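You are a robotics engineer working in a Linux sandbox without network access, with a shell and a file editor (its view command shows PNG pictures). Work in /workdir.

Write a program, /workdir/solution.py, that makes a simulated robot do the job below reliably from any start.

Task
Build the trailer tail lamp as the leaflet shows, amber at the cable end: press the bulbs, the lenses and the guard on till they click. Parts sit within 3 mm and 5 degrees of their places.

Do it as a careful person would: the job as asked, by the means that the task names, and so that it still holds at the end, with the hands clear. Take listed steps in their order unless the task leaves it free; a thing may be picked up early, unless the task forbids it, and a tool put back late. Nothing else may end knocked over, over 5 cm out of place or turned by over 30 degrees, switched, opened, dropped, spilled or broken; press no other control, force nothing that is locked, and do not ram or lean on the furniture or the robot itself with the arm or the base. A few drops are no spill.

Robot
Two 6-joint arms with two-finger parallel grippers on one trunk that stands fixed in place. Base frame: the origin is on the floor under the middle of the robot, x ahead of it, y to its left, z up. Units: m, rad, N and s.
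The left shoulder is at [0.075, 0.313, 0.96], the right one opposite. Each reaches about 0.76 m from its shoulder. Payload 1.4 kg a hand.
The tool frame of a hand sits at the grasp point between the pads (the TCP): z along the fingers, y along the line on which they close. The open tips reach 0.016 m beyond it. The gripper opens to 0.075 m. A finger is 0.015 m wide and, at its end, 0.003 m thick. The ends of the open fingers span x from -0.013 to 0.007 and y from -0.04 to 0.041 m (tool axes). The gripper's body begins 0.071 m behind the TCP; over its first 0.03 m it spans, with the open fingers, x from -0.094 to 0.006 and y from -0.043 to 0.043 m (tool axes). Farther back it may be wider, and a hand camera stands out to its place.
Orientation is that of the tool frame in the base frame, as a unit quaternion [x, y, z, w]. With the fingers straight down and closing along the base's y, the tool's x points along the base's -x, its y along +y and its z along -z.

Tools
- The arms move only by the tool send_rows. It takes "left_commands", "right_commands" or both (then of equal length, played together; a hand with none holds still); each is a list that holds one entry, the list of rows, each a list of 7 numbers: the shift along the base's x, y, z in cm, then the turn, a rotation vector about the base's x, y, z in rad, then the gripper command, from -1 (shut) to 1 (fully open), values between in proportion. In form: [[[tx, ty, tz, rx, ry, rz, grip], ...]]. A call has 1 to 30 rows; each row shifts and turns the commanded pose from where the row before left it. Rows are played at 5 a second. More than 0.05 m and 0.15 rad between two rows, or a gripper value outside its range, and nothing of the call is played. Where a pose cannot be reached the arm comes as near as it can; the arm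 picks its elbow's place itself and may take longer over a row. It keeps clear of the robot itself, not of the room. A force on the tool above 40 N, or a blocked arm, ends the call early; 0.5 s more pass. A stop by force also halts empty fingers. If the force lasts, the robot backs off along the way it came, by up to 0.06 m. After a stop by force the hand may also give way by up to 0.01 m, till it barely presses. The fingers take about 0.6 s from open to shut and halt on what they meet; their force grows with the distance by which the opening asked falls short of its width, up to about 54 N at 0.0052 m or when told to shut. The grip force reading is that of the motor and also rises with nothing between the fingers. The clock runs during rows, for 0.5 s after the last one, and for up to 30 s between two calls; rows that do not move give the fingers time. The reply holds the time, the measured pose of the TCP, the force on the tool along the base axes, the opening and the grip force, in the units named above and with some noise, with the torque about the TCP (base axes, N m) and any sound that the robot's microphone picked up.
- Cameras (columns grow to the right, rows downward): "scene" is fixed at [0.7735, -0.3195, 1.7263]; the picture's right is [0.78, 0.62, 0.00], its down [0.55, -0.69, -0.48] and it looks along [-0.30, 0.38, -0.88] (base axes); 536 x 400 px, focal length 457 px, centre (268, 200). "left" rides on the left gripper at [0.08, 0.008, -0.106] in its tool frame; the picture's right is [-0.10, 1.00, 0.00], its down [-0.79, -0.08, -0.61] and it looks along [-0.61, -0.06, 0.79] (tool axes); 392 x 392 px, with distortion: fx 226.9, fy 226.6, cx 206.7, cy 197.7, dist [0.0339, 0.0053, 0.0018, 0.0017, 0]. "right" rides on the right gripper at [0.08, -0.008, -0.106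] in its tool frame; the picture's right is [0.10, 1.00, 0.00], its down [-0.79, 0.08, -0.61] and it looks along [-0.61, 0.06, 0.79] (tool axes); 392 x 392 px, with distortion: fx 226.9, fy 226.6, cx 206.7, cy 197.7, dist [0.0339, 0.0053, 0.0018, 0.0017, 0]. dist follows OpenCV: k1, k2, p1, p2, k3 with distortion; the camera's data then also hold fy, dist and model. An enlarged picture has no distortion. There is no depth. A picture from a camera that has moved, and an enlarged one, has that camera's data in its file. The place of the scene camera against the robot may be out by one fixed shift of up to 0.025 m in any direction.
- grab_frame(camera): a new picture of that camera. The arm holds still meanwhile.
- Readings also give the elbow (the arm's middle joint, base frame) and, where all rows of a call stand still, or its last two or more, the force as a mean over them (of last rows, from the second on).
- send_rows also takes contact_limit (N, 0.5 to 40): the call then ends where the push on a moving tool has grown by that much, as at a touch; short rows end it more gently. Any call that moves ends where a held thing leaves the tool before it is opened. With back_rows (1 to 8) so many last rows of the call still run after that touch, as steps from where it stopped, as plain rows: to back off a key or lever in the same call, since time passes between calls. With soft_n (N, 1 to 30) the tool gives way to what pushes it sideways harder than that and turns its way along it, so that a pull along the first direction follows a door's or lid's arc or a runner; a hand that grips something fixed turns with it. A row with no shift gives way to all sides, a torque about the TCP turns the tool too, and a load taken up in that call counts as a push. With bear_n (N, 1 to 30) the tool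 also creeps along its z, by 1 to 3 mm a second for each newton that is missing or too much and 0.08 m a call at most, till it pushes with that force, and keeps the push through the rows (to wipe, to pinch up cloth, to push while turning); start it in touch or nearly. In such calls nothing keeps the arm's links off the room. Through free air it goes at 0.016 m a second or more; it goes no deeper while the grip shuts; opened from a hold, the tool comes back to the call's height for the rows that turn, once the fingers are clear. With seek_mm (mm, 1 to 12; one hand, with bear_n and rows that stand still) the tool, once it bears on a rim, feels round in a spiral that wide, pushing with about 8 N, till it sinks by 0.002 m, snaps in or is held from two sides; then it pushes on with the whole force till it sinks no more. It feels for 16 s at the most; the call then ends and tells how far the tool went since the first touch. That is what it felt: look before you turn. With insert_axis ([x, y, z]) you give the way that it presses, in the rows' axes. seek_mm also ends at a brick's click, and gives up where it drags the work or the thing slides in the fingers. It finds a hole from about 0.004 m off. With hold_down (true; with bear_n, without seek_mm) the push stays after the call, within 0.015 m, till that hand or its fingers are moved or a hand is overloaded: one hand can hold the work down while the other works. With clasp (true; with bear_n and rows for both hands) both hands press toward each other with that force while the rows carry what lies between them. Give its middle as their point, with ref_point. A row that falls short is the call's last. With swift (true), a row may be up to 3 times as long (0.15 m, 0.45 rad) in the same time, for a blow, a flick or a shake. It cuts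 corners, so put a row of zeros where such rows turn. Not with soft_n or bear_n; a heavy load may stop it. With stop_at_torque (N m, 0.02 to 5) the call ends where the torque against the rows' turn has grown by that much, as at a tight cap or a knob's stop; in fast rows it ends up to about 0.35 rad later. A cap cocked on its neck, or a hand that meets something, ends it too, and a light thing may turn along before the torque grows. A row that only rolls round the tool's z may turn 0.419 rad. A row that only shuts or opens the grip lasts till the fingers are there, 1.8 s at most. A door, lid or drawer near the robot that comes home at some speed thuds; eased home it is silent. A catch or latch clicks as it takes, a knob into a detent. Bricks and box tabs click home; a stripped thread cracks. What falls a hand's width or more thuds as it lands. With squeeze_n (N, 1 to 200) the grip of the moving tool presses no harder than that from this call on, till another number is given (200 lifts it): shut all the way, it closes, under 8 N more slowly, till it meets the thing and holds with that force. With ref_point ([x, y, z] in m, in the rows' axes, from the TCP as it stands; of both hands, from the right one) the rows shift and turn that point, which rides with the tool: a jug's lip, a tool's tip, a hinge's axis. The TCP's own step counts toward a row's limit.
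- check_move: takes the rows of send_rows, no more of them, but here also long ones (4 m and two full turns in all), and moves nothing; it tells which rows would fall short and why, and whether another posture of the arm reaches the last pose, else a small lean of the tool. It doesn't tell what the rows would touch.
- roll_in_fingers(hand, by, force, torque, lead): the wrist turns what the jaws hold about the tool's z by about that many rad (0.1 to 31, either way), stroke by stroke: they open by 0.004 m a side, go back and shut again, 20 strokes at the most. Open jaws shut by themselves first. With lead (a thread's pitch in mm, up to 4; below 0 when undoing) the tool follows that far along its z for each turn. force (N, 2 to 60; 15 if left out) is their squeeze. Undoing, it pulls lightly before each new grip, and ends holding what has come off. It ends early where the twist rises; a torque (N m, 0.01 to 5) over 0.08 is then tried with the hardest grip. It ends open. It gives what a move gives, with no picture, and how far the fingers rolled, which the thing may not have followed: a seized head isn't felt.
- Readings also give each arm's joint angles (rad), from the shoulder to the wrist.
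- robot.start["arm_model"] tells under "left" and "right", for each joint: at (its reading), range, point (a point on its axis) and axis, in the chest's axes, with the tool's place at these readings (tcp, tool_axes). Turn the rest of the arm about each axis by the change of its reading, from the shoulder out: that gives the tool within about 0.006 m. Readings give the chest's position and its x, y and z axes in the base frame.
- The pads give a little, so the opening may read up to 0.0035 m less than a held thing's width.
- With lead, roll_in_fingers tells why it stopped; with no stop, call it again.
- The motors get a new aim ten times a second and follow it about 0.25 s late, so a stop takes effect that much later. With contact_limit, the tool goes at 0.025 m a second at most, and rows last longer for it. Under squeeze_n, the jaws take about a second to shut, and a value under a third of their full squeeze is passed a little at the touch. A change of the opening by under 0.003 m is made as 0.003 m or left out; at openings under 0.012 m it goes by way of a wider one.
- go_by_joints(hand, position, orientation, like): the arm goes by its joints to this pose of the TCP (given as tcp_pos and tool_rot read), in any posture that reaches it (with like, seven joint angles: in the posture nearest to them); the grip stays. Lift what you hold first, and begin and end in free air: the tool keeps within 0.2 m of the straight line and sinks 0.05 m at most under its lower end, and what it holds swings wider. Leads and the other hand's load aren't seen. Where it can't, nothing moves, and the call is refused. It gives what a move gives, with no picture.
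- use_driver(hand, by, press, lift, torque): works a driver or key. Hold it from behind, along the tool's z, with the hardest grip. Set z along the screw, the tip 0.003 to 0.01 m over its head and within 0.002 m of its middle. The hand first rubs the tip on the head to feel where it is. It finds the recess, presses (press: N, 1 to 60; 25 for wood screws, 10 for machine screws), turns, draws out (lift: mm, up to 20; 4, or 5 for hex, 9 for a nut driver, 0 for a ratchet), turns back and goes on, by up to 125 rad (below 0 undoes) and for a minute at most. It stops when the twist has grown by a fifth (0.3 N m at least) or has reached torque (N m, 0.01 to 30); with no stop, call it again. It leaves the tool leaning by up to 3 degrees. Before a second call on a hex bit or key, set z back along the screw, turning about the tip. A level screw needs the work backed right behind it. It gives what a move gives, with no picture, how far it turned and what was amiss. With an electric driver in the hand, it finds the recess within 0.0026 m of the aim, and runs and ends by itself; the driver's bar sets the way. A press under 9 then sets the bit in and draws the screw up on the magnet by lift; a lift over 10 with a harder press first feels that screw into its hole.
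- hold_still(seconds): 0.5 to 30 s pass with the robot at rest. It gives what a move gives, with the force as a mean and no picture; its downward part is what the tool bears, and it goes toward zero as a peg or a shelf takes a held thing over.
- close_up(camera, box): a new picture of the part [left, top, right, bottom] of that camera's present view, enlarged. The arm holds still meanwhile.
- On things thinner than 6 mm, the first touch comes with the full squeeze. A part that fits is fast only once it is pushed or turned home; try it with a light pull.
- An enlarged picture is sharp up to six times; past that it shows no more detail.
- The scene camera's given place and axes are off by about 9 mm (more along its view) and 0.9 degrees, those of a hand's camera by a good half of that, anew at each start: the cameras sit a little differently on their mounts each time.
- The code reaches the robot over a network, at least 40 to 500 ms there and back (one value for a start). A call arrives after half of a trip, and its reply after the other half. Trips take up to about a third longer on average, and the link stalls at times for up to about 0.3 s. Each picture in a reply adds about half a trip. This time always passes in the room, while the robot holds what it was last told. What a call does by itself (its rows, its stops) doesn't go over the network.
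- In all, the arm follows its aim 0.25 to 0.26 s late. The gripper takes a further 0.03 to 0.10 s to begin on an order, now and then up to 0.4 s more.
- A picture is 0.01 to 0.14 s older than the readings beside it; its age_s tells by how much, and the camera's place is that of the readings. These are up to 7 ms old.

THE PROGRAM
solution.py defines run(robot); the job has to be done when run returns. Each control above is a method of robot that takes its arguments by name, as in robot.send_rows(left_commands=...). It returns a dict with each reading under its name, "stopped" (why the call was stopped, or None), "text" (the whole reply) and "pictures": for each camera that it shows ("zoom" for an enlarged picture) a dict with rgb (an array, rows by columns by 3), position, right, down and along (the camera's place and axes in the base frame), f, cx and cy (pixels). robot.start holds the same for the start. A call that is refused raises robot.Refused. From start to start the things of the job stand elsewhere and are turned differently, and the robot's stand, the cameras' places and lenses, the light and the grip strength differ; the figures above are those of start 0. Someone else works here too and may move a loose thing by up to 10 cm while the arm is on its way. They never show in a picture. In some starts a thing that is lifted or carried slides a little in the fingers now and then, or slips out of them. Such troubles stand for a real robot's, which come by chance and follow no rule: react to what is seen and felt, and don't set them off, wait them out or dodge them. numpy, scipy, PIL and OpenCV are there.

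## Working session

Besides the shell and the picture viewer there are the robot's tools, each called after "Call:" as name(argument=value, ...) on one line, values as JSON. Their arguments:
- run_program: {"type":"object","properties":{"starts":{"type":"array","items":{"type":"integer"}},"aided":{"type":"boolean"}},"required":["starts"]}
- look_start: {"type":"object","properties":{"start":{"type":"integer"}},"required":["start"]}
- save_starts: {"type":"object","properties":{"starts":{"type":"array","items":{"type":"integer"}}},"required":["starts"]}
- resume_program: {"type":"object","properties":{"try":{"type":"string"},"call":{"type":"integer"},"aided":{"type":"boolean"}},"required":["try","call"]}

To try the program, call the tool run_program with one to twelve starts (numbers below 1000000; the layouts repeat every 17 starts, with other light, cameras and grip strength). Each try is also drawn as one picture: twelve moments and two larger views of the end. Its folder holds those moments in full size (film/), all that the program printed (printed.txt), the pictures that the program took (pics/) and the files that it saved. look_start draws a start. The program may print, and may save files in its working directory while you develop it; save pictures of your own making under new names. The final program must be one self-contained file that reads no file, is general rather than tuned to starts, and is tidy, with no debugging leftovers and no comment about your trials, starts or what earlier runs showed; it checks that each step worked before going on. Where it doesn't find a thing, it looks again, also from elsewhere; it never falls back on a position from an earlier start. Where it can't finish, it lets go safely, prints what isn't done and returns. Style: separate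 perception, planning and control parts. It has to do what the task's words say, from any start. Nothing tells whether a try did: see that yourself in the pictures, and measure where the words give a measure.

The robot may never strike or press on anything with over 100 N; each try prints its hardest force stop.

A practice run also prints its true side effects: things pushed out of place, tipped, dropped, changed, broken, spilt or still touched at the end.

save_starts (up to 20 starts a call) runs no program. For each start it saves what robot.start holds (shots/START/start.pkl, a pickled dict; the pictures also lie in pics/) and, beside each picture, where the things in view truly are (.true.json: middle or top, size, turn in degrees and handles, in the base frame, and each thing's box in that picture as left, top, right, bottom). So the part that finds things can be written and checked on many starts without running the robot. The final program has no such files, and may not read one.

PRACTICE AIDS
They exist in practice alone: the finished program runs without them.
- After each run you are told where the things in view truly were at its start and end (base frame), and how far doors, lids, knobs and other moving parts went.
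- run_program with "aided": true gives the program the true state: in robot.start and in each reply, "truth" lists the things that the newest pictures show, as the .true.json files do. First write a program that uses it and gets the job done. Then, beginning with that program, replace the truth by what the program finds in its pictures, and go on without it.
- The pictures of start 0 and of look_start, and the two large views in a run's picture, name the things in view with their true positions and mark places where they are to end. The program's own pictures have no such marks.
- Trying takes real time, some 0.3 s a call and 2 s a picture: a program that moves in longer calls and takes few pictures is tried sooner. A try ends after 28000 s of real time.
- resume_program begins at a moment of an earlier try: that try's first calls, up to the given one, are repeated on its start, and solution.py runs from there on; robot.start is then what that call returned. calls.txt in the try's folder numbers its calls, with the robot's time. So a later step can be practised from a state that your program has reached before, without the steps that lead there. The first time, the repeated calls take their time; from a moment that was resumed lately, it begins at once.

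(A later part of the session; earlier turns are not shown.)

Call:
run_program(starts=[120,124,127], aided=true)

```text
start 120: the program ran to its end; ended at 490 s after 253 calls; force stops 0; side effects: none; picture: runs/062_start120/film.png
truly, at the start (base frame, m): tail lamp housing middle [0.38, -0.26, 0.757], turned -90.0 degrees; reflector middle [0.611, -0.034, 0.751], turned -84.0 degrees; reflector middle [0.385, 0.023, 0.751], turned -139.0 degrees; reflector middle [0.546, 0.043, 0.751], turned -126.0 degrees; amber bulb middle [0.221, -0.308, 0.75], turned 55.0 degrees; amber lens middle [0.269, -0.526, 0.763], turned 44.0 degrees; clear bulb middle [0.292, -0.164, 0.75], turned -170.0 degrees; red lens middle [0.394, -0.639, 0.763], turned 19.0 degrees; clear bulb middle [0.252, -0.443, 0.75], turned -70.0 degrees; red lens middle [0.405, -0.537, 0.763], turned 84.0 degrees; clear bulb middle [0.199, -0.215, 0.75], turned 89.0 degrees; white lens middle [0.533, -0.516, 0.763], turned -148.0 degrees; stone guard middle [0.501, -0.304, 0.771], turned 94.0 degrees; end cover middle [0.385, 0.655, 0.755], turned -90.0 degrees
truly, at the end (base frame, m): tail lamp housing middle [0.38, -0.26, 0.757], turned -90.0 degrees; reflector middle [0.611, -0.034, 0.751], turned -84.0 degrees; reflector middle [0.495, 0.183, 0.751], turned 17.0 degrees; reflector middle [0.385, 0.023, 0.751], turned -139.0 degrees; reflector middle [0.546, 0.043, 0.751], turned -126.0 degrees; amber bulb middle [0.221, -0.308, 0.75], turned 55.0 degrees; amber lens middle [0.269, -0.526, 0.763], turned 44.0 degrees; clear bulb middle [0.292, -0.165, 0.75], turned -170.0 degrees; red lens middle [0.394, -0.639, 0.763], turned 19.0 degrees; clear bulb middle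 [0.252, -0.443, 0.75], turned -70.0 degrees; red lens middle [0.405, -0.537, 0.763], turned 84.0 degrees; clear bulb middle [0.199, -0.215, 0.75], turned 89.0 degrees; white lens middle [0.533, -0.516, 0.763], turned -148.0 degrees; stone guard middle [0.38, -0.28, 0.789], turned 90.0 degrees
The lamp is built.

start 124: the program ran to its end; ended at 569 s after 258 calls; force stops 0; side effects: none; picture: runs/062_start124/film.png
truly, at the start (base frame, m): tail lamp housing middle [0.43, -0.26, 0.757], turned -90.0 degrees; reflector middle [0.455, 0.118, 0.751], turned 71.0 degrees; reflector middle [0.475, -0.011, 0.751], turned 131.0 degrees; reflector middle [0.573, 0.06, 0.751], turned 157.0 degrees; reflector middle [0.305, -0.074, 0.751], turned 159.0 degrees; amber bulb middle [0.363, -0.326, 0.751], turned -26.0 degrees; amber lens middle [0.369, -0.629, 0.763], turned 131.0 degrees; clear bulb middle [0.365, -0.188, 0.75], turned -16.0 degrees; red lens middle [0.507, -0.501, 0.763], turned -47.0 degrees; clear bulb middle [0.317, -0.458, 0.75], turned -63.0 degrees; red lens middle [0.404, -0.514, 0.763], turned -94.0 degrees; clear bulb middle [0.261, -0.242, 0.75], turned -143.0 degrees; white lens middle [0.628, -0.526, 0.763], turned 118.0 degrees; stone guard middle [0.577, -0.206, 0.771], turned -112.0 degrees
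truly, at the end (base frame, m): tail lamp housing middle [0.43, -0.26, 0.757], turned -90.0 degrees; reflector middle [0.455, 0.118, 0.751], turned 71.0 degrees; reflector middle [0.475, -0.011, 0.751], turned 131.0 degrees; reflector middle [0.573, 0.06, 0.751], turned 157.0 degrees; reflector middle [0.305, -0.074, 0.751], turned 159.0 degrees; amber bulb middle [0.36, -0.337, 0.751], turned -91.0 degrees; amber lens middle [0.369, -0.629, 0.763], turned 131.0 degrees; clear bulb middle [0.365, -0.188, 0.75], turned -16.0 degrees; red lens middle [0.507, -0.501, 0.763], turned -47.0 degrees; clear bulb middle [0.317, -0.458, 0.75], turned -63.0 degrees; red lens middle [0.404, -0.514, 0.763], turned -94.0 degrees; clear bulb middle [0.261, -0.242, 0.75], turned -143.0 degrees; white lens middle [0.628, -0.526, 0.763], turned 118.0 degrees; stone guard middle [0.43, -0.28, 0.789], turned -90.0 degrees
The lamp is built.

start 127: the program ran to its end; ended at 687 s after 282 calls; force stops 0; side effects: none; picture: runs/062_start127/film.png
truly, at the start (base frame, m): tail lamp housing middle [0.38, 0.24, 0.757], turned -90.0 degrees; reflector middle [0.191, 0.29, 0.751], turned -20.0 degrees; reflector middle [0.459, 0.506, 0.751], turned -19.0 degrees; reflector middle [0.572, 0.391, 0.751], turned 17.0 degrees; reflector middle [0.446, 0.595, 0.751], turned 39.0 degrees; amber bulb middle [0.265, 0.192, 0.765], turned -90.0 degrees; amber lens middle [0.437, -0.143, 0.763], turned -120.0 degrees; clear bulb middle [0.304, 0.311, 0.75], turned -66.0 degrees; red lens middle [0.633, -0.183, 0.763], turned -4.0 degrees; clear bulb middle [0.314, 0.115, 0.75], turned -8.0 degrees; red lens middle [0.483, 0.053, 0.763], turned -71.0 degrees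; clear bulb middle [0.265, 0.248, 0.765], turned -90.0 degrees; white lens middle [0.602, -0.088, 0.763], turned -26.0 degrees; stone guard middle [0.493, 0.269, 0.771], turned 90.0 degrees
truly, at the end (base frame, m): tail lamp housing middle [0.379, 0.24, 0.757], turned -91.0 degrees; reflector middle [0.191, 0.29, 0.751], turned -20.0 degrees; reflector middle [0.459, 0.506, 0.751], turned -19.0 degrees; reflector middle [0.572, 0.391, 0.751], turned 17.0 degrees; reflector middle [0.446, 0.595, 0.751], turned 39.0 degrees; amber bulb middle [0.265, 0.192, 0.765], turned -90.0 degrees; amber lens middle [0.437, -0.143, 0.763], turned -120.0 degrees; clear bulb middle [0.304, 0.311, 0.75], turned -66.0 degrees; red lens middle [0.633, -0.183, 0.763], turned -4.0 degrees; clear bulb middle [0.314, 0.115, 0.75], turned -8.0 degrees; red lens middle [0.466, 0.04, 0.763], turned -68.0 degrees; clear bulb middle [0.265, 0.248, 0.765], turned -90.0 degrees; white lens middle [0.598, -0.092, 0.763], turned -26.0 degrees; stone guard middle [0.378, 0.22, 0.789], turned 89.0 degrees
The lamp is built.
```

```bash
cd /workdir/dev; for s in 120 124 127; do echo == $s; sed -n '/tip cost/,$p' ../runs/062_start$s/trace.txt | grep -vE "fit housing|scene guard|push" | sed -E 's/ +/ /g; s/(search \[[^]]*\]).*(gua[0-9.]+\([-0-9,]*\)).*/\1 \2/; s/(search \[[^]]*\]) [^g].*/\1/' | cut -c1-110 | head -42; done
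```

```text
== 120
 99 tip cost 18.009035974068624
 104 !!! LOST guard [ 388.7 -257.7 775. ]
 105 TRUTH [([0.366, -0.315, 0.776], 47, -19.0)] z axis [-0.198 -0.613 0.765]
 111 search [ 379. -284. 760.]
 116 search [ 379. -210. 760.]
 121 search [ 342. -432. 760.]
 148 tops 4 [('0.78', array([ 52., -20., 54.]), 45)] cpu 40
 148 FETCH None
 148 CLEAR None
 156 fit guard sup 0.72 q 0.74 [-1.3 -1.4 0.3] [12. 0. 6.] creep 0.3
 162 miss 1.1/2.6 0.4/-1.3 |
 162 fit guard sup 0.68 q 0.73 [ 0. 0.5 -0.7] [ 3. -1. 2.] creep 0.1
 165 miss v 0.5/-0.8 0.5/-0.8
 165 shut 9.9
 170 fit guard sup 0.55 q 0.31 [0.4 0.4 1.7] [-3. 7. -5.] creep 0.2
 170 fit guard sup 0.59 q 0.31 [-0.7 1.7 2.7] [-1. 8. -7.] creep 0.2
 170 in hand [ 2.1 0.1 2.8 -1.2 3.1 -2.8]
 170 PUT right cost inf tilt 0 az 105 at [ 394. -253. 761.] w 10
 170 LAY None
 170 ASIDE right cost 7.0 tilt 4 az 114 at [464. 117. 746.] w 10
 176 fit guard sup 0.66 q 0.35 [-0.3 -0.3 0.3] [-3. 14. 2.] creep 0.3
 176 fit guard sup 0.68 q 0.36 [-0.4 -1.1 0.4] [-2. 15. 3.] creep 0.3
 176 in hand [ 1.8 0.6 2.5 13.2 5. -5.8]
 186 miss 4.4/-3.7 1.4/0.5 | v 1.1/3.4 2.8/3.1 4.3/2.9 5.3/2.6 6.5/3.5
 186 FETCH right cost 0.7 tilt 34 az 9 at [464. 117. 740.] w 6
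 193 fit guard sup 0.80 q 0.80 [6.4 7.2 2.6] [ 7. -4. 5.] creep 0.2
 193 FETCH right cost 0.8 tilt 35 az 10 at [471. 124. 740.] w 6
 200 fit guard sup 0.80 q 0.77 [ 0.1 -0.1 2.3] [ 7. -4. -0.] creep 0.4
 207 miss 1.3/5.9 1.6/0.9 0.8/-0.8 |
 207 fit guard sup 0.78 q 0.75 [-0.6 -0.1 2.2] [ 6. -2. 0.] creep 0.4
 210 miss v 1.2/-1.1 1.2/-1.1
 210 shut 5.7
 215 fit guard sup 0.85 q 0.81 [-0.3 0.5 0.4] [13. -1. -4.] creep 0.2
 215 in hand [ 0.1 0.2 1.2 6.2 2.7 -12.6]
 215 PUT right cost 0.0 tilt 35 az 0 at [ 394. -253. 761.] w 6
 222 fit guard sup 0.84 q 0.81 [ 0.1 -0.2 0.1] [-4. -1. -0.] creep 0.1
 222 in hand [ 0.1 0.2 1.2 6.2 2.7 -12.6]
 228 miss 1.2/2.3 1.1/-1.0 |
 228 fit guard sup 0.85 q 0.84 [ 0. -0.3 0. ] [-6. -1. -0.] creep 0.3
 228 in hand [ 0.1 0.2 1.2 6.2 2.7 -12.6]
 233 miss v 0.7/0.2 0.7/0.2
 233 fit guard sup 0.84 q 0.83 [ 0. -0.5 -0. ] [-8. -1. -2.] creep 0.4
== 124
 98 tip cost 15.889242505474218
 103 !!! LOST guard [ 601.6 -104.8 775. ]
 104 TRUTH [([0.592, -0.108, 0.762], 90, 62.0)] z axis [-0.529 0.368 0.765]
 110 search [577. -81. 760.]
 115 search [ 573. -198. 760.]
 123 search [616. 70. 760.]
 152 tops 4 [('0.80', array([-185., 142., 24.]), 90)] cpu 51
 152 FETCH None
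 152 CLEAR None
 160 fit guard sup 0.73 q 0.79 [-0.2 0.4 -0.7] [ 1. -2. 1.] creep 0.2
 167 miss 1.2/2.8 1.3/-0.1 0.3/0.3 |
 167 fit guard sup 0.70 q 0.77 [-0.5 -0.2 -0.8] [ 0. 1. -0.] creep 0.3
 170 miss v 0.3/-0.9 0.3/-0.9
 170 shut 9.9
 175 fit guard sup 0.77 q 0.49 [-0.5 2.1 -0.5] [ 7. -2. 4.] creep 0.3
 175 fit guard sup 0.78 q 0.49 [-0.3 2.5 -0.7] [ 7. -2. 4.] creep 0.3
 175 in hand [ 2.7 0.7 -0.5 -3. 13.1 4.2]
 175 PUT right cost inf tilt 0 az -119 at [ 418. -255. 761.] w 10
 175 LAY None
 175 ASIDE right cost 3.0 tilt 8 az -118 at [ 608. -265. 746.] w 10
 181 fit guard sup 0.78 q 0.46 [-0.8 -0.2 0.3] [1. 4. 6.] creep 0.2
 181 fit guard sup 0.80 q 0.47 [-0.8 -0.2 0.3] [1. 4. 6.] creep 0.2
 181 in hand [ 2.7 0.7 -0.5 -3. 13.1 4.2]
 191 miss 5.2/-5.1 1.0/-0.4 | v 0.6/1.9 0.7/1.8 1.3/1.1 2.4/1.1 3.3/0.4
 191 FETCH right cost 0.6 tilt 29 az 0 at [ 608. -265. 740.] w 6
 199 fit guard sup 0.85 q 0.79 [6.1 1.3 1.6] [-0. -5. 15.] creep 0.1
 199 FETCH right cost 0.6 tilt 30 az 0 at [ 614. -264. 740.] w 6
 206 fit guard sup 0.86 q 0.80 [0.9 0.7 2.1] [-0. -4. 2.] creep 0.3
 212 miss 1.7/6.3 0.3/-0.4 |
 212 fit guard sup 0.83 q 0.80 [-0.6 -0.2 1.3] [ 0. -4. -1.] creep 0.1
 215 miss v 0.4/-0.8 0.4/-0.8
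 215 shut 5.5
 220 fit guard sup 0.82 q 0.79 [-0.7 -0.4 0.2] [ 0. -3. 4.] creep 0.4
 220 in hand [ 1.1 0.4 1. -2.4 9.9 3.3]
 220 PUT right cost 0.0 tilt 29 az 0 at [ 418. -255. 761.] w 6
 226 fit guard sup 0.83 q 0.83 [ 0.1 -0.4 -0.1] [0. 0. 2.] creep 0.2
 226 in hand [ 1.1 0.4 1. -2.4 9.9 3.3]
 233 miss 1.3/4.8 1.5/0.1 0.7/1.9 |
 233 fit guard sup 0.83 q 0.83 [ 0.1 -0.4 -0.1] [0. 0. 3.] creep 0.2
 233 in hand [ 1.1 0.4 1. -2.4 9.9 3.3]
 238 miss v 0.9/-0.2 0.9/-0.2
 238 fit guard sup 0.82 q 0.81 [-0.1 -0.8 -0.1] [-6. 3. -1.] creep 0.4
== 127
 101 tip cost 14.23429642933588
 106 !!! LOST guard [599.9 101.4 775. ]
 107 TRUTH [([0.554, 0.064, 0.762], 90, -51.0)] z axis [-0.487 -0.422 0.765]
 115 search [577. 79. 760.]
 123 search [469. 11. 760.]
 129 search [444. 110. 760.]
 162 tops 4 [('0.81', array([174., 156., 22.]), 89)] cpu 47
 162 FETCH None
 162 CLEAR None
 170 fit guard sup 0.61 q 0.51 [ 16.2 -12.6 3.4] [ 4. -8. 12.] creep 0.2
 170 FETCH None
 170 CLEAR None
 177 fit guard sup 0.74 q 0.72 [-16.7 12. -2.6] [ -4. 10. -14.] creep 0.2
 177 FETCH None
 177 CLEAR ('lens', 'right cost 0.1 tilt 31 az 39 at [501. 64. 740.] w 56')
 184 fit lens sup 0.58 q 0.75 [-11.5 -9.2 -4.5] [ 4. -12. -6.] creep 0.2
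 184 fit lens sup 0.50 q 0.61 [-15.6 -11.7 -9.8] [ 1. -3. 29.] creep 0.2
 184 fit lens sup 0.52 q 0.64 [-12.6 -8.6 -8.5] [ 2. 1. -5.] creep 0.2
 184 fit lens sup 0.79 q 0.85 [-11.6 -8.1 -0.6] [ -4. 12. -24.] creep 0.2
 184 fit lens sup 0.86 q 0.89 [-7.3 -4.7 -0.3] [ 1. 4. -5.] creep 0.2
 184 FETCH None
 184 CLEAR None
 194 fit guard sup 0.73 q 0.72 [-0.4 0.3 -0.5] [-2. -4. 1.] creep 0.1
 199 miss 0.2/1.1 |
 199 fit guard sup 0.73 q 0.77 [-0.6 0.6 0.6] [ 2. 1. -1.] creep 0.3
 203 miss v 0.9/2.1 0.4/-0.5 0.4/-0.5
 203 shut 9.8
 208 fit guard sup 0.81 q 0.47 [ 0.4 -1.6 -0.1] [-19. -22. -2.] creep 0.2
 208 in hand [ 2.3 -0.1 -0.5 1.4 31.5 -3.9]
 208 PUT left cost inf tilt 0 az 120 at [396. 230. 761.] w 10
 208 LAY None
 208 ASIDE left cost 5.2 tilt 8 az 108 at [586. 140. 746.] w 10
 214 fit guard sup 0.83 q 0.47 [ 0.1 -0.2 0. ] [ 1. -2. 2.] creep 0.4
 214 in hand [ 2.3 -0.1 -0.5 1.4 31.5 -3.9]
 224 miss 3.2/-2.6 1.7/-1.0 | v 0.7/2.2 0.9/1.9 1.0/1.5 1.7/1.6 2.1/1.6
 224 FETCH left cost 0.6 tilt 29 az -10 at [586. 140. 740.] w 6
 232 fit guard sup 0.84 q 0.82 [ 3.8 -3. 1.7] [-2. -1. -3.] creep 0.4
 238 miss 1.2/6.2 0.8/-0.9 |
 238 fit guard sup 0.84 q 0.79 [-0.5 0.2 1.6] [-1. -2. -0.] creep 0.3
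 241 miss v 0.5/-0.4 0.5/-0.4
 241 shut 5.6
 246 fit guard sup 0.84 q 0.82 [ 0.1 -0.3 -0.1] [-7. -3. 2.] creep 0.3
```

```bash
cd /workdir; cat build.sh; ./build.sh; wc -l solution.py src/*.py; tail -30 solution.py; ls
```

```text
#!/bin/bash
# build.sh [final | RUN CALL [PARTS]]
cd /workdir; cat src/p*.py > solution.py; [ "$1" = final ] || cat dev/trace.py >> solution.py
[ -n "$2" ] && printf '_CK = "%s"; _PARTS = %s\n' "$(cat runs/$1/ck/$2)" ${3:-99} >> solution.py
python3 -c "import solution" && wc -l solution.py
2787 solution.py
  2787 solution.py
    17 src/p0_head.py
   143 src/p1_geometry.py
   121 src/p2_kinematics.py
   308 src/p3a_camera.py
   168 src/p3b_shapes.py
   135 src/p3c_parts.py
   391 src/p3d_bench.py
   173 src/p4a_room.py
   369 src/p4b_planner.py
   214 src/p5a_arm.py
   262 src/p5b_scout.py
   322 src/p5c_fitter.py
    39 src/p6_job.py
  5449 total
class _U(_pickle.Unpickler):
    def persistent_load(s, k): return _S['robot'] if k == 'robot' else _NAMED[k]
def _checkpoint(fitter, *a):
    _os.makedirs('ck', exist_ok=True); f = _io.BytesIO(); r = _S['robot']
    start = dict(r.start, pictures={k: dict(p, rgb=0 * p['rgb']) for k, p in r.start['pictures'].items()})
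    _P(f).dump((fitter, start, r.n)); open('ck/%d' % r.n, 'wb').write(_b64.b64encode(_zlib.compress(f.getvalue())))
for _n in ('fetch', 'deliver', 'press', 'inspect', 'take_back'): _wrap(Fitter, _n, _checkpoint)
_CK = None
def _resume(robot):
    fitter, robot.start, robot.n = _U(_io.BytesIO(_zlib.decompress(_b64.b64decode(_CK)))).load(); _S['scout'] = fitter.scout
    for k, v in vars(Fitter(fitter.scout)).items(): vars(fitter).setdefault(k, v)
    vars(fitter.scout).setdefault('overlooked', None)
    vars(fitter.scout).setdefault('scene_pose', _SCENE if '_SCENE' in globals() else None)
    to_do = [(shape, colour, x) for shape, parts in STEPS for colour, x in parts][len(fitter.bench.fitted) - (fitter.placed is not None):][:_PARTS]
    while to_do and fitter.fit(*to_do[0]): to_do.pop(0)
    persist(fitter.finish); print('left', len(to_do))
_run = run
def run(robot):
    _S['robot'] = _Spy(robot)
    try: (_resume if _CK else _run)(_S['robot'])
    except _Budget: print('BUDGET')
    finally:
        _say('END t=%d cpu=%d' % (_S['robot'].last['time_s'], _time.process_time())); _pickle.dump(_LOG, open('log.pkl', 'wb'))
Bench.search_tops = _quiet(Bench.search_tops)
def _topped(r, b, views, shape, centre):
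    _say('  tops', len(views), [('%.2f' % t.quality, _mm(apply(inverse(b.housing.pose), t.middle)).round(), int(np.degrees(np.arccos(min(1, t.pose[2, 2]))))) for t in b.stock(shape) if t.is_aloft], 'cpu %.0f' % _S['cpu'])
_wrap(Bench, 'search_tops', after=_topped)
_wrap(Arm, 'fine_view', after=lambda v, a: _LOG.append(dict(call=_S['robot'].n, search=np.zeros(3), fine=1, cam=a.side, eye=v.pose, blinds=[(s.points, s.planes) for s in v.blinds], things=[(t.shape.name, t.pose) for t in _S['scout'].bench.things() if t])))
Bench.search_tipped_guard = _quiet(Bench.search_tipped_guard)
_wrap(Bench, 'search_tipped_guard', after=lambda r, b, views, c: _topped(r, b, views, GUARD, c))
__pycache__
build.sh
dev
mont.py
pics
runs
shots
solution.py
src
src_old
start0
v
```

Call:
run_program(starts=[129,130,131,132,133,134,135,136,137,138])

```text
start 129: the program ran to its end; ended at 1471 s after 652 calls; force stops 0; side effects: none; picture: runs/063_start129/film.png
truly, at the start (base frame, m): tail lamp housing middle [0.392, -0.243, 0.757], turned -89.0 degrees; reflector middle [0.588, -0.296, 0.751], turned -100.0 degrees; reflector middle [0.275, -0.114, 0.751], turned 42.0 degrees; reflector middle [0.44, -0.011, 0.751], turned -6.0 degrees; reflector middle [0.564, 0.035, 0.751], turned 139.0 degrees; amber bulb middle [0.305, -0.302, 0.75], turned -30.0 degrees; amber lens middle [0.38, -0.607, 0.763], turned -67.0 degrees; clear bulb middle [0.308, -0.19, 0.75], turned 135.0 degrees; red lens middle [0.386, -0.712, 0.763], turned 126.0 degrees; clear bulb middle [0.325, -0.462, 0.75], turned 135.0 degrees; red lens middle [0.476, -0.528, 0.763], turned -82.0 degrees; clear bulb middle [0.265, -0.252, 0.765], turned -90.0 degrees; white lens middle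 [0.652, -0.476, 0.763], turned -110.0 degrees; stone guard middle [0.501, -0.285, 0.771], turned -87.0 degrees
truly, at the end (base frame, m): tail lamp housing middle [0.392, -0.243, 0.757], turned -89.0 degrees; reflector middle [0.393, -0.297, 0.769], turned 174.0 degrees; reflector middle [0.39, -0.162, 0.769], turned -118.0 degrees; reflector middle [0.392, -0.229, 0.769], turned -163.0 degrees; reflector middle [0.396, -0.365, 0.769], turned 18.0 degrees; amber bulb middle [0.391, -0.161, 0.778], turned 139.0 degrees; amber lens middle [0.391, -0.161, 0.785], turned 159.0 degrees; clear bulb middle [0.395, -0.365, 0.778], turned 151.0 degrees; red lens middle [0.394, -0.297, 0.785], turned -15.0 degrees; clear bulb middle [0.394, -0.297, 0.778], turned -165.0 degrees; red lens middle [0.392, -0.229, 0.785], turned 108.0 degrees; clear bulb middle [0.392, -0.229, 0.778], turned 121.0 degrees; white lens middle [0.395, -0.365, 0.785], turned -175.0 degrees; stone guard middle [0.393, -0.263, 0.789], turned -89.0 degrees
Setback: the bulb did not go into its seat
The lamp is built.

start 130: the program ran to its end; ended at 1406 s after 664 calls; force stops 0; side effects: none; picture: runs/063_start130/film.png
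truly, at the start (base frame, m): tail lamp housing middle [0.39, -0.287, 0.757], turned -85.0 degrees; reflector middle [0.345, -0.055, 0.751], turned -58.0 degrees; reflector middle [0.524, 0.103, 0.751], turned -148.0 degrees; reflector middle [0.342, 0.046, 0.751], turned 156.0 degrees; reflector middle [0.548, -0.095, 0.751], turned 17.0 degrees; amber bulb middle [0.222, -0.331, 0.751], turned 62.0 degrees; amber lens middle [0.315, -0.672, 0.763], turned -102.0 degrees; clear bulb middle [0.265, -0.196, 0.765], turned -90.0 degrees; red lens middle [0.471, -0.647, 0.763], turned 110.0 degrees; clear bulb middle [0.268, -0.466, 0.75], turned 154.0 degrees; red lens middle [0.256, -0.585, 0.763], turned 28.0 degrees; clear bulb middle [0.209, -0.275, 0.75], turned -130.0 degrees; white lens middle [0.425, -0.558, 0.763], turned 9.0 degrees; stone guard middle [0.545, -0.32, 0.771], turned -104.0 degrees
truly, at the end (base frame, m): tail lamp housing middle [0.391, -0.287, 0.757], turned -85.0 degrees; reflector middle [0.401, -0.409, 0.769], turned 99.0 degrees; amber bulb middle [0.383, -0.206, 0.778], turned 142.0 degrees; amber lens middle [0.383, -0.206, 0.785], turned 131.0 degrees; clear bulb middle [0.389, -0.273, 0.778], turned -110.0 degrees; red lens middle [0.395, -0.341, 0.785], turned 140.0 degrees; clear bulb middle [0.401, -0.409, 0.778], turned 134.0 degrees; red lens middle [0.389, -0.273, 0.785], turned 71.0 degrees; clear bulb middle [0.395, -0.341, 0.778], turned -134.0 degrees; white lens middle [0.401, -0.409, 0.785], turned -48.0 degrees; stone guard middle [0.392, -0.307, 0.789], turned -85.0 degrees
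Setback: the bulb did not go into its seat
Setback: the lens is not where it was
The lamp is built.

start 131: the program ran to its end; ended at 1755 s after 718 calls; force stops 0; side effects: none; picture: runs/063_start131/film.png
truly, at the start (base frame, m): tail lamp housing middle [0.389, 0.088, 0.757], turned -49.0 degrees; reflector middle [0.276, 0.498, 0.751], turned -124.0 degrees; reflector middle [0.411, 0.342, 0.751], turned -2.0 degrees; reflector middle [0.614, 0.158, 0.751], turned -133.0 degrees; reflector middle [0.343, 0.397, 0.751], turned -5.0 degrees; amber bulb middle [0.334, -0.03, 0.765], turned -45.0 degrees; amber lens middle [0.647, -0.291, 0.763], turned 78.0 degrees; red lens middle [0.774, -0.198, 0.763], turned -46.0 degrees; clear bulb middle [0.432, -0.119, 0.75], turned -73.0 degrees; red lens middle [0.513, -0.156, 0.763], turned -11.0 degrees; clear bulb middle [0.258, 0.091, 0.75], turned 33.0 degrees; white lens middle [0.571, -0.071, 0.763], turned 42.0 degrees; stone guard middle [0.489, 0.143, 0.771], turned -42.0 degrees; leaflet middle [0.611, 0.381, 0.873], turned -45.0 degrees; carb cleaner can middle [0.219, 0.87, 0.838], turned -36.0 degrees
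truly, at the end (base frame, m): tail lamp housing middle [0.39, 0.087, 0.757], turned -48.0 degrees; reflector middle [0.471, -0.005, 0.769], turned -131.0 degrees; amber lens middle [0.335, 0.148, 0.785], turned -177.0 degrees; clear bulb middle [0.471, -0.005, 0.778], turned -168.0 degrees; red lens middle [0.426, 0.046, 0.785], turned 54.0 degrees; red lens middle [0.38, 0.097, 0.785], turned -5.0 degrees; white lens middle [0.471, -0.005, 0.785], turned -11.0 degrees; stone guard middle [0.403, 0.072, 0.789], turned -48.0 degrees; end cover middle [-0.262, 0.735, 0.755], turned -45.0 degrees; carb cleaner can middle [0.219, 0.87, 0.838], turned -36.0 degrees
Setback: the fingers missed the reflector
Setback: the reflector is not where it was
Setback: the bulb did not go into its seat
The lamp is built.

start 132: the program ran to its end; ended at 1508 s after 747 calls; force stops 0; side effects: none; picture: runs/063_start132/film.png
truly, at the start (base frame, m): tail lamp housing middle [0.502, -0.165, 0.757], turned -92.0 degrees; reflector middle [0.687, 0.081, 0.751], turned 10.0 degrees; reflector middle [0.508, 0.215, 0.751], turned -64.0 degrees; reflector middle [0.52, 0.074, 0.751], turned -139.0 degrees; reflector middle [0.608, 0.164, 0.751], turned 148.0 degrees; amber bulb middle [0.325, -0.207, 0.75], turned -107.0 degrees; amber lens middle [0.394, -0.53, 0.763], turned 136.0 degrees; clear bulb middle [0.402, -0.034, 0.75], turned 100.0 degrees; red lens middle [0.507, -0.557, 0.763], turned -176.0 degrees; clear bulb middle [0.414, -0.338, 0.75], turned 91.0 degrees; red lens middle [0.493, -0.419, 0.763], turned 110.0 degrees; clear bulb middle [0.365, -0.152, 0.765], turned -90.0 degrees; white lens middle [0.694, -0.442, 0.763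], turned 26.0 degrees; stone guard middle [0.624, -0.117, 0.771], turned -95.0 degrees
truly, at the end (base frame, m): tail lamp housing middle [0.503, -0.165, 0.757], turned -92.0 degrees; reflector middle [0.499, -0.286, 0.769], turned -68.0 degrees; reflector middle [0.504, -0.15, 0.769], turned -173.0 degrees; reflector middle [0.501, -0.219, 0.769], turned 163.0 degrees; amber lens middle [0.506, -0.083, 0.785], turned 167.0 degrees; red lens middle [0.502, -0.219, 0.785], turned -94.0 degrees; clear bulb middle [0.502, -0.219, 0.778], turned -77.0 degrees; red lens middle [0.504, -0.151, 0.785], turned 141.0 degrees; white lens middle [0.499, -0.287, 0.785], turned 91.0 degrees; stone guard middle [0.503, -0.185, 0.789], turned -92.0 degrees
Setback: the reflector is not where it was
The lamp is built.

start 133: the program ran to its end; ended at 1894 s after 838 calls; force stops 1, the hardest at 40 N; side effects: none; picture: runs/063_start133/film.png
truly, at the start (base frame, m): tail lamp housing middle [0.458, 0.097, 0.757], turned -49.0 degrees; reflector middle [0.442, 0.446, 0.751], turned 116.0 degrees; reflector middle [0.31, 0.288, 0.751], turned 82.0 degrees; reflector middle [0.401, 0.355, 0.751], turned -97.0 degrees; reflector middle [0.234, 0.338, 0.751], turned -56.0 degrees; amber bulb middle [0.357, -0.072, 0.75], turned 122.0 degrees; amber lens middle [0.608, -0.167, 0.763], turned -44.0 degrees; clear bulb middle [0.215, 0.127, 0.75], turned -168.0 degrees; red lens middle [0.738, -0.175, 0.763], turned 172.0 degrees; clear bulb middle [0.445, -0.07, 0.765], turned -45.0 degrees; red lens middle [0.634, -0.082, 0.763], turned 50.0 degrees; clear bulb middle [0.285, -0.012, 0.751], turned -113.0 degrees; white lens middle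 [0.721, 0.03, 0.763], turned -33.0 degrees; stone guard middle [0.556, 0.181, 0.771], turned -44.0 degrees
truly, at the end (base frame, m): tail lamp housing middle [0.453, 0.101, 0.757], turned -49.0 degrees; reflector middle [0.533, 0.009, 0.769], turned 49.0 degrees; amber lens middle [0.399, 0.163, 0.785], turned -11.0 degrees; clear bulb middle [0.534, 0.009, 0.778], turned 127.0 degrees; red lens middle [0.489, 0.06, 0.785], turned -113.0 degrees; red lens middle [0.444, 0.111, 0.785], turned 116.0 degrees; white lens middle [0.534, 0.009, 0.785], turned -79.0 degrees; stone guard middle [0.467, 0.086, 0.789], turned -48.0 degrees; end cover middle [-0.191, 0.735, 0.755], turned -45.0 degrees
Setback: no reflector for this place can be taken
Setback: the left arm was stopped: stopped in row 4 (left hand): the force on the tool passed its limit at 40 N (the readings are from after the stop); the commanded pose is now the measured one
Setback: the lens did not go into its seat
Setback: the lens did not go into its seat
Setback: the lens is not where it was
Setback: the lens is not where it was
The lamp is built.

start 134: the program ran to its end; ended at 1925 s after 803 calls; force stops 0; side effects: none; picture: runs/063_start134/film.png
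truly, at the start (base frame, m): tail lamp housing middle [0.409, 0.072, 0.757], turned 144.0 degrees; reflector middle [0.418, 0.296, 0.751], turned 87.0 degrees; reflector middle [0.211, 0.278, 0.751], turned -11.0 degrees; reflector middle [0.274, 0.47, 0.751], turned -96.0 degrees; reflector middle [0.3, 0.337, 0.751], turned -78.0 degrees; amber bulb middle [0.353, -0.143, 0.75], turned -101.0 degrees; amber lens middle [0.644, -0.146, 0.763], turned 127.0 degrees; clear bulb middle [0.184, 0.066, 0.75], turned 146.0 degrees; red lens middle [0.691, -0.25, 0.763], turned -166.0 degrees; clear bulb middle [0.563, -0.12, 0.75], turned 170.0 degrees; red lens middle [0.529, -0.192, 0.763], turned 150.0 degrees; clear bulb middle [0.256, -0.052, 0.75], turned -113.0 degrees; white lens middle [0.712, -0.096, 0.763], turned -54.0 degrees; stone guard middle [0.537, 0.118, 0.771], turned -48.0 degrees; leaflet middle [0.694, 0.199, 0.873], turned -41.0 degrees
truly, at the end (base frame, m): tail lamp housing middle [0.41, 0.071, 0.757], turned 144.0 degrees; reflector middle [0.311, 0.144, 0.769], turned -126.0 degrees; amber lens middle [0.476, 0.023, 0.785], turned -156.0 degrees; clear bulb middle [0.312, 0.144, 0.778], turned 41.0 degrees; red lens middle [0.366, 0.103, 0.785], turned -57.0 degrees; red lens middle [0.421, 0.063, 0.785], turned 170.0 degrees; white lens middle [0.312, 0.144, 0.785], turned 163.0 degrees; stone guard middle [0.394, 0.083, 0.789], turned 144.0 degrees; end cover middle [-0.226, 0.7, 0.755], turned -45.0 degrees; carb cleaner can middle [0.254, 0.834, 0.838], turned -36.0 degrees
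Setback: the reflector is not where it was
Setback: the bulb did not go into its seat
Setback: the bulb did not go into its seat
Setback: the bulb did not go into its seat
The lamp is built.

start 135: the program ran to its end; ended at 1704 s after 724 calls; force stops 0; side effects: none; picture: runs/063_start135/film.png
truly, at the start (base frame, m): tail lamp housing middle [0.386, 0.069, 0.757], turned -48.0 degrees; reflector middle [0.196, 0.088, 0.751], turned -40.0 degrees; reflector middle [0.49, 0.25, 0.751], turned -157.0 degrees; reflector middle [0.208, 0.351, 0.751], turned -148.0 degrees; reflector middle [0.269, 0.288, 0.751], turned -35.0 degrees; amber bulb middle [0.302, -0.078, 0.75], turned -117.0 degrees; amber lens middle [0.635, -0.248, 0.763], turned -119.0 degrees; clear bulb middle [0.246, 0.016, 0.75], turned 117.0 degrees; red lens middle [0.738, -0.206, 0.763], turned -2.0 degrees; clear bulb middle [0.497, -0.143, 0.75], turned -138.0 degrees; red lens middle [0.593, -0.086, 0.763], turned 85.0 degrees; clear bulb middle [0.273, -0.038, 0.75], turned -95.0 degrees; white lens middle [0.693, -0.036, 0.763], turned 77.0 degrees; stone guard middle [0.489, 0.117, 0.771], turned -50.0 degrees; leaflet middle [0.655, 0.314, 0.873], turned -40.0 degrees
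truly, at the end (base frame, m): tail lamp housing middle [0.385, 0.069, 0.757], turned -48.0 degrees; reflector middle [0.467, -0.021, 0.769], turned 100.0 degrees; amber lens middle [0.33, 0.129, 0.785], turned -57.0 degrees; clear bulb middle [0.467, -0.021, 0.778], turned 90.0 degrees; red lens middle [0.421, 0.029, 0.785], turned 86.0 degrees; red lens middle [0.376, 0.079, 0.785], turned 179.0 degrees; white lens middle [0.467, -0.021, 0.785], turned 156.0 degrees; stone guard middle [0.399, 0.054, 0.789], turned -48.0 degrees; carb cleaner can middle [0.254, 0.834, 0.838], turned -36.0 degrees; solenoid plunger middle [-0.202, 0.852, 0.77], turned -45.0 degrees
Setback: the lens is not where it was
The lamp is built.

start 136: the program ran to its end; ended at 1552 s after 711 calls; force stops 0; side effects: none; picture: runs/063_start136/film.png
truly, at the start (base frame, m): tail lamp housing middle [0.447, 0.146, 0.757], turned -47.0 degrees; reflector middle [0.525, 0.489, 0.751], turned -58.0 degrees; reflector middle [0.284, 0.591, 0.751], turned 8.0 degrees; reflector middle [0.408, 0.361, 0.751], turned 56.0 degrees; reflector middle [0.35, 0.416, 0.751], turned 67.0 degrees; amber bulb middle [0.365, 0.027, 0.75], turned 163.0 degrees; amber lens middle [0.645, -0.171, 0.763], turned -83.0 degrees; clear bulb middle [0.271, 0.19, 0.75], turned -65.0 degrees; red lens middle [0.739, -0.074, 0.763], turned 46.0 degrees; clear bulb middle [0.389, -0.02, 0.75], turned -113.0 degrees; red lens middle [0.65, -0.053, 0.763], turned -137.0 degrees; clear bulb middle [0.303, 0.08, 0.75], turned 131.0 degrees; white lens middle [0.682, 0.058, 0.763], turned -64.0 degrees; stone guard middle [0.542, 0.213, 0.771], turned 143.0 degrees
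truly, at the end (base frame, m): tail lamp housing middle [0.447, 0.145, 0.757], turned -46.0 degrees; reflector middle [0.531, 0.058, 0.769], turned -62.0 degrees; amber lens middle [0.39, 0.205, 0.785], turned -49.0 degrees; clear bulb middle [0.531, 0.057, 0.778], turned 150.0 degrees; red lens middle [0.484, 0.106, 0.785], turned 110.0 degrees; red lens middle [0.437, 0.155, 0.785], turned -77.0 degrees; white lens middle [0.531, 0.057, 0.785], turned -6.0 degrees; stone guard middle [0.46, 0.131, 0.789], turned 133.0 degrees; end cover middle [-0.191, 0.806, 0.755], turned -45.0 degrees
Setback: the right arm does not reach that far
The lamp is built.

start 137: the program ran to its end; ended at 1807 s after 789 calls; force stops 0; side effects: none; picture: runs/063_start137/film.png
truly, at the start (base frame, m): tail lamp housing middle [0.38, -0.26, 0.757], turned -90.0 degrees; reflector middle [0.611, -0.034, 0.751], turned -84.0 degrees; reflector middle [0.495, 0.183, 0.751], turned 17.0 degrees; reflector middle [0.385, 0.023, 0.751], turned -139.0 degrees; reflector middle [0.546, 0.043, 0.751], turned -126.0 degrees; amber bulb middle [0.221, -0.308, 0.75], turned 55.0 degrees; amber lens middle [0.269, -0.526, 0.763], turned 44.0 degrees; clear bulb middle [0.292, -0.164, 0.75], turned -170.0 degrees; red lens middle [0.394, -0.639, 0.763], turned 19.0 degrees; clear bulb middle [0.252, -0.443, 0.75], turned -70.0 degrees; red lens middle [0.405, -0.537, 0.763], turned 84.0 degrees; clear bulb middle [0.199, -0.215, 0.75], turned 89.0 degrees; white lens middle [0.533, -0.516, 0.763], turned -148.0 degrees; stone guard middle [0.501, -0.304, 0.771], turned 94.0 degrees
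truly, at the end (base frame, m): tail lamp housing middle [0.38, -0.26, 0.757], turned -90.0 degrees; reflector middle [0.38, -0.382, 0.769], turned -91.0 degrees; amber bulb middle [0.38, -0.178, 0.778], turned 140.0 degrees; amber lens middle [0.38, -0.178, 0.785], turned -28.0 degrees; clear bulb middle [0.38, -0.382, 0.778], turned 125.0 degrees; red lens middle [0.38, -0.314, 0.785], turned 107.0 degrees; clear bulb middle [0.38, -0.246, 0.778], turned 101.0 degrees; red lens middle [0.38, -0.246, 0.785], turned -28.0 degrees; clear bulb middle [0.38, -0.314, 0.778], turned 139.0 degrees; white lens middle [0.38, -0.382, 0.785], turned -104.0 degrees; stone guard middle [0.38, -0.28, 0.789], turned 90.0 degrees
Setback: the bulb is not where it was
Setback: no bulb for this place can be taken
Setback: no bulb for this place can be taken
Setback: the guard is not where it was
The lamp is built.

start 138: the program ran to its end; ended at 1942 s after 901 calls; force stops 0; side effects: none; picture: runs/063_start138/film.png
truly, at the start (base frame, m): tail lamp housing middle [0.462, 0.031, 0.757], turned -39.0 degrees; reflector middle [0.498, 0.252, 0.751], turned -170.0 degrees; reflector middle [0.27, 0.227, 0.751], turned 33.0 degrees; reflector middle [0.403, 0.344, 0.751], turned 153.0 degrees; reflector middle [0.205, 0.407, 0.751], turned 121.0 degrees; amber bulb middle [0.346, -0.14, 0.75], turned -71.0 degrees; amber lens middle [0.665, -0.34, 0.763], turned 102.0 degrees; clear bulb middle [0.244, -0.031, 0.75], turned -76.0 degrees; red lens middle [0.792, -0.136, 0.763], turned 136.0 degrees; clear bulb middle [0.512, -0.184, 0.75], turned 163.0 degrees; red lens middle [0.639, -0.14, 0.763], turned -73.0 degrees; clear bulb middle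 [0.405, -0.033, 0.75], turned 37.0 degrees; white lens middle [0.701, 0.052, 0.763], turned -4.0 degrees; stone guard middle [0.545, 0.098, 0.771], turned -45.0 degrees; leaflet middle [0.72, 0.272, 0.873], turned -40.0 degrees
truly, at the end (base frame, m): tail lamp housing middle [0.463, 0.03, 0.757], turned -39.0 degrees; reflector middle [0.557, -0.046, 0.769], turned 112.0 degrees; amber lens middle [0.399, 0.082, 0.785], turned -141.0 degrees; red lens middle [0.505, -0.004, 0.785], turned -148.0 degrees; red lens middle [0.452, 0.039, 0.785], turned -122.0 degrees; clear bulb middle [0.557, -0.047, 0.778], turned 125.0 degrees; white lens middle [0.557, -0.047, 0.785], turned 5.0 degrees; stone guard middle [0.478, 0.018, 0.789], turned -39.0 degrees; end cover middle [-0.191, 0.665, 0.755], turned -45.0 degrees; field yoke middle [-0.258, 0.753, 0.774], turned -45.0 degrees; carb cleaner can middle [0.29, 0.799, 0.838], turned -36.0 degrees; brake cleaner can middle [0.21, 0.896, 0.838], turned -50.0 degrees
Setback: the right arm was stopped: stopped in row 6 (right hand): the held thing left the tool; the commanded pose is now the measured one
Setback: the guard did not go into its seat
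Setback: the guard did not go into its seat
Setback: the guard did not go into its seat
Setback: the guard did not go into its seat
Setback: the guard did not go into its seat
The lamp is built.
```

```bash
cd /workdir/dev; cat sum.sh; ./sum.sh 063; cat tr.sh
```

```text
#!/bin/bash
# sum.sh RUNNUMBER : one line per start
for d in /workdir/runs/$1_start*; do echo "${d##*_start} snaps $(grep -c 'heard: snap' $d/trace.txt) $(grep TEXT $d/trace.txt | grep -v "\['heard: snap'\]" | sed 's/  */ /g' | cut -c1-90 | tr '\n' ';') | $(grep -E '!!!' $d/trace.txt | sed 's/!!! //; s/SETBACK the//; s/  */ /g; s/\[.*//' | cut -c1-40 | tr '\n' ';')"; done
129 snaps 9  |  327 bulb did not go into its seat;
130 snaps 9  |  333 bulb did not go into its seat; 556 LOST lens ; 556 lens is not where it was;
131 snaps 9  |  108 fingers missed the reflector; 113 LOST reflector ; 113 reflector is not where it was; 338 bulb did not go into its seat;
132 snaps 9  |  89 LOST reflector ; 89 reflector is not where it was;
133 snaps 9  455 TEXT ['stopped in row 4 (left hand): the force on the tool passed its limit at 40 N (; |  195 TAKE BACK; 195 LOST reflector ; 195 SETBACK no reflector for this place; 455 left arm was stopped: stopped in ro; 521 lens did not go into its seat; 582 lens did not go into its seat; 680 LOST lens ; 680 lens is not where it was; 695 LOST lens ; 695 lens is not where it was;
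134 snaps 9  |  122 LOST reflector ; 122 reflector is not where it was; 246 bulb did not go into its seat; 260 bulb did not go into its seat; 342 bulb did not go into its seat;
135 snaps 9  |  469 LOST lens ; 469 lens is not where it was;
136 snaps 9  |  587 right arm does not reach that far;
137 snaps 9  |  358 LOST bulb ; 358 bulb is not where it was; 426 LOST bulb ; 426 SETBACK no bulb for this place can ; 436 LOST bulb ; 436 SETBACK no bulb for this place can ; 689 LOST guard ; 689 guard is not where it was;
138 snaps 9  408 TEXT ['stopped in row 6 (right hand): the held thing left the tool; the commanded pos; |  408 right arm was stopped: stopped in r; 777 guard did not go into its seat; 792 guard did not go into its seat; 805 guard did not go into its seat; 818 guard did not go into its seat; 864 guard did not go into its seat;
#!/bin/bash
# tr.sh run from to : compact trace
awk -v a=${2:-0} -v b=${3:-99999} '$1>=a && $1<=b' /workdir/runs/$1/trace.txt | sed -E 's/ +/ /g; s/np.float64//; s/array//; s/ creep [0-9.]+//; s/\[ /[/g; s/\. / /g; s/\.\]/]/g; s/(search \[[^]]*\]).*\| miss/\1 miss/' | grep -v "TEXT ..stops so far[^,]*, the hardest at [0-9]* N..$" | uniq | cut -c1-${W:-170}
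```

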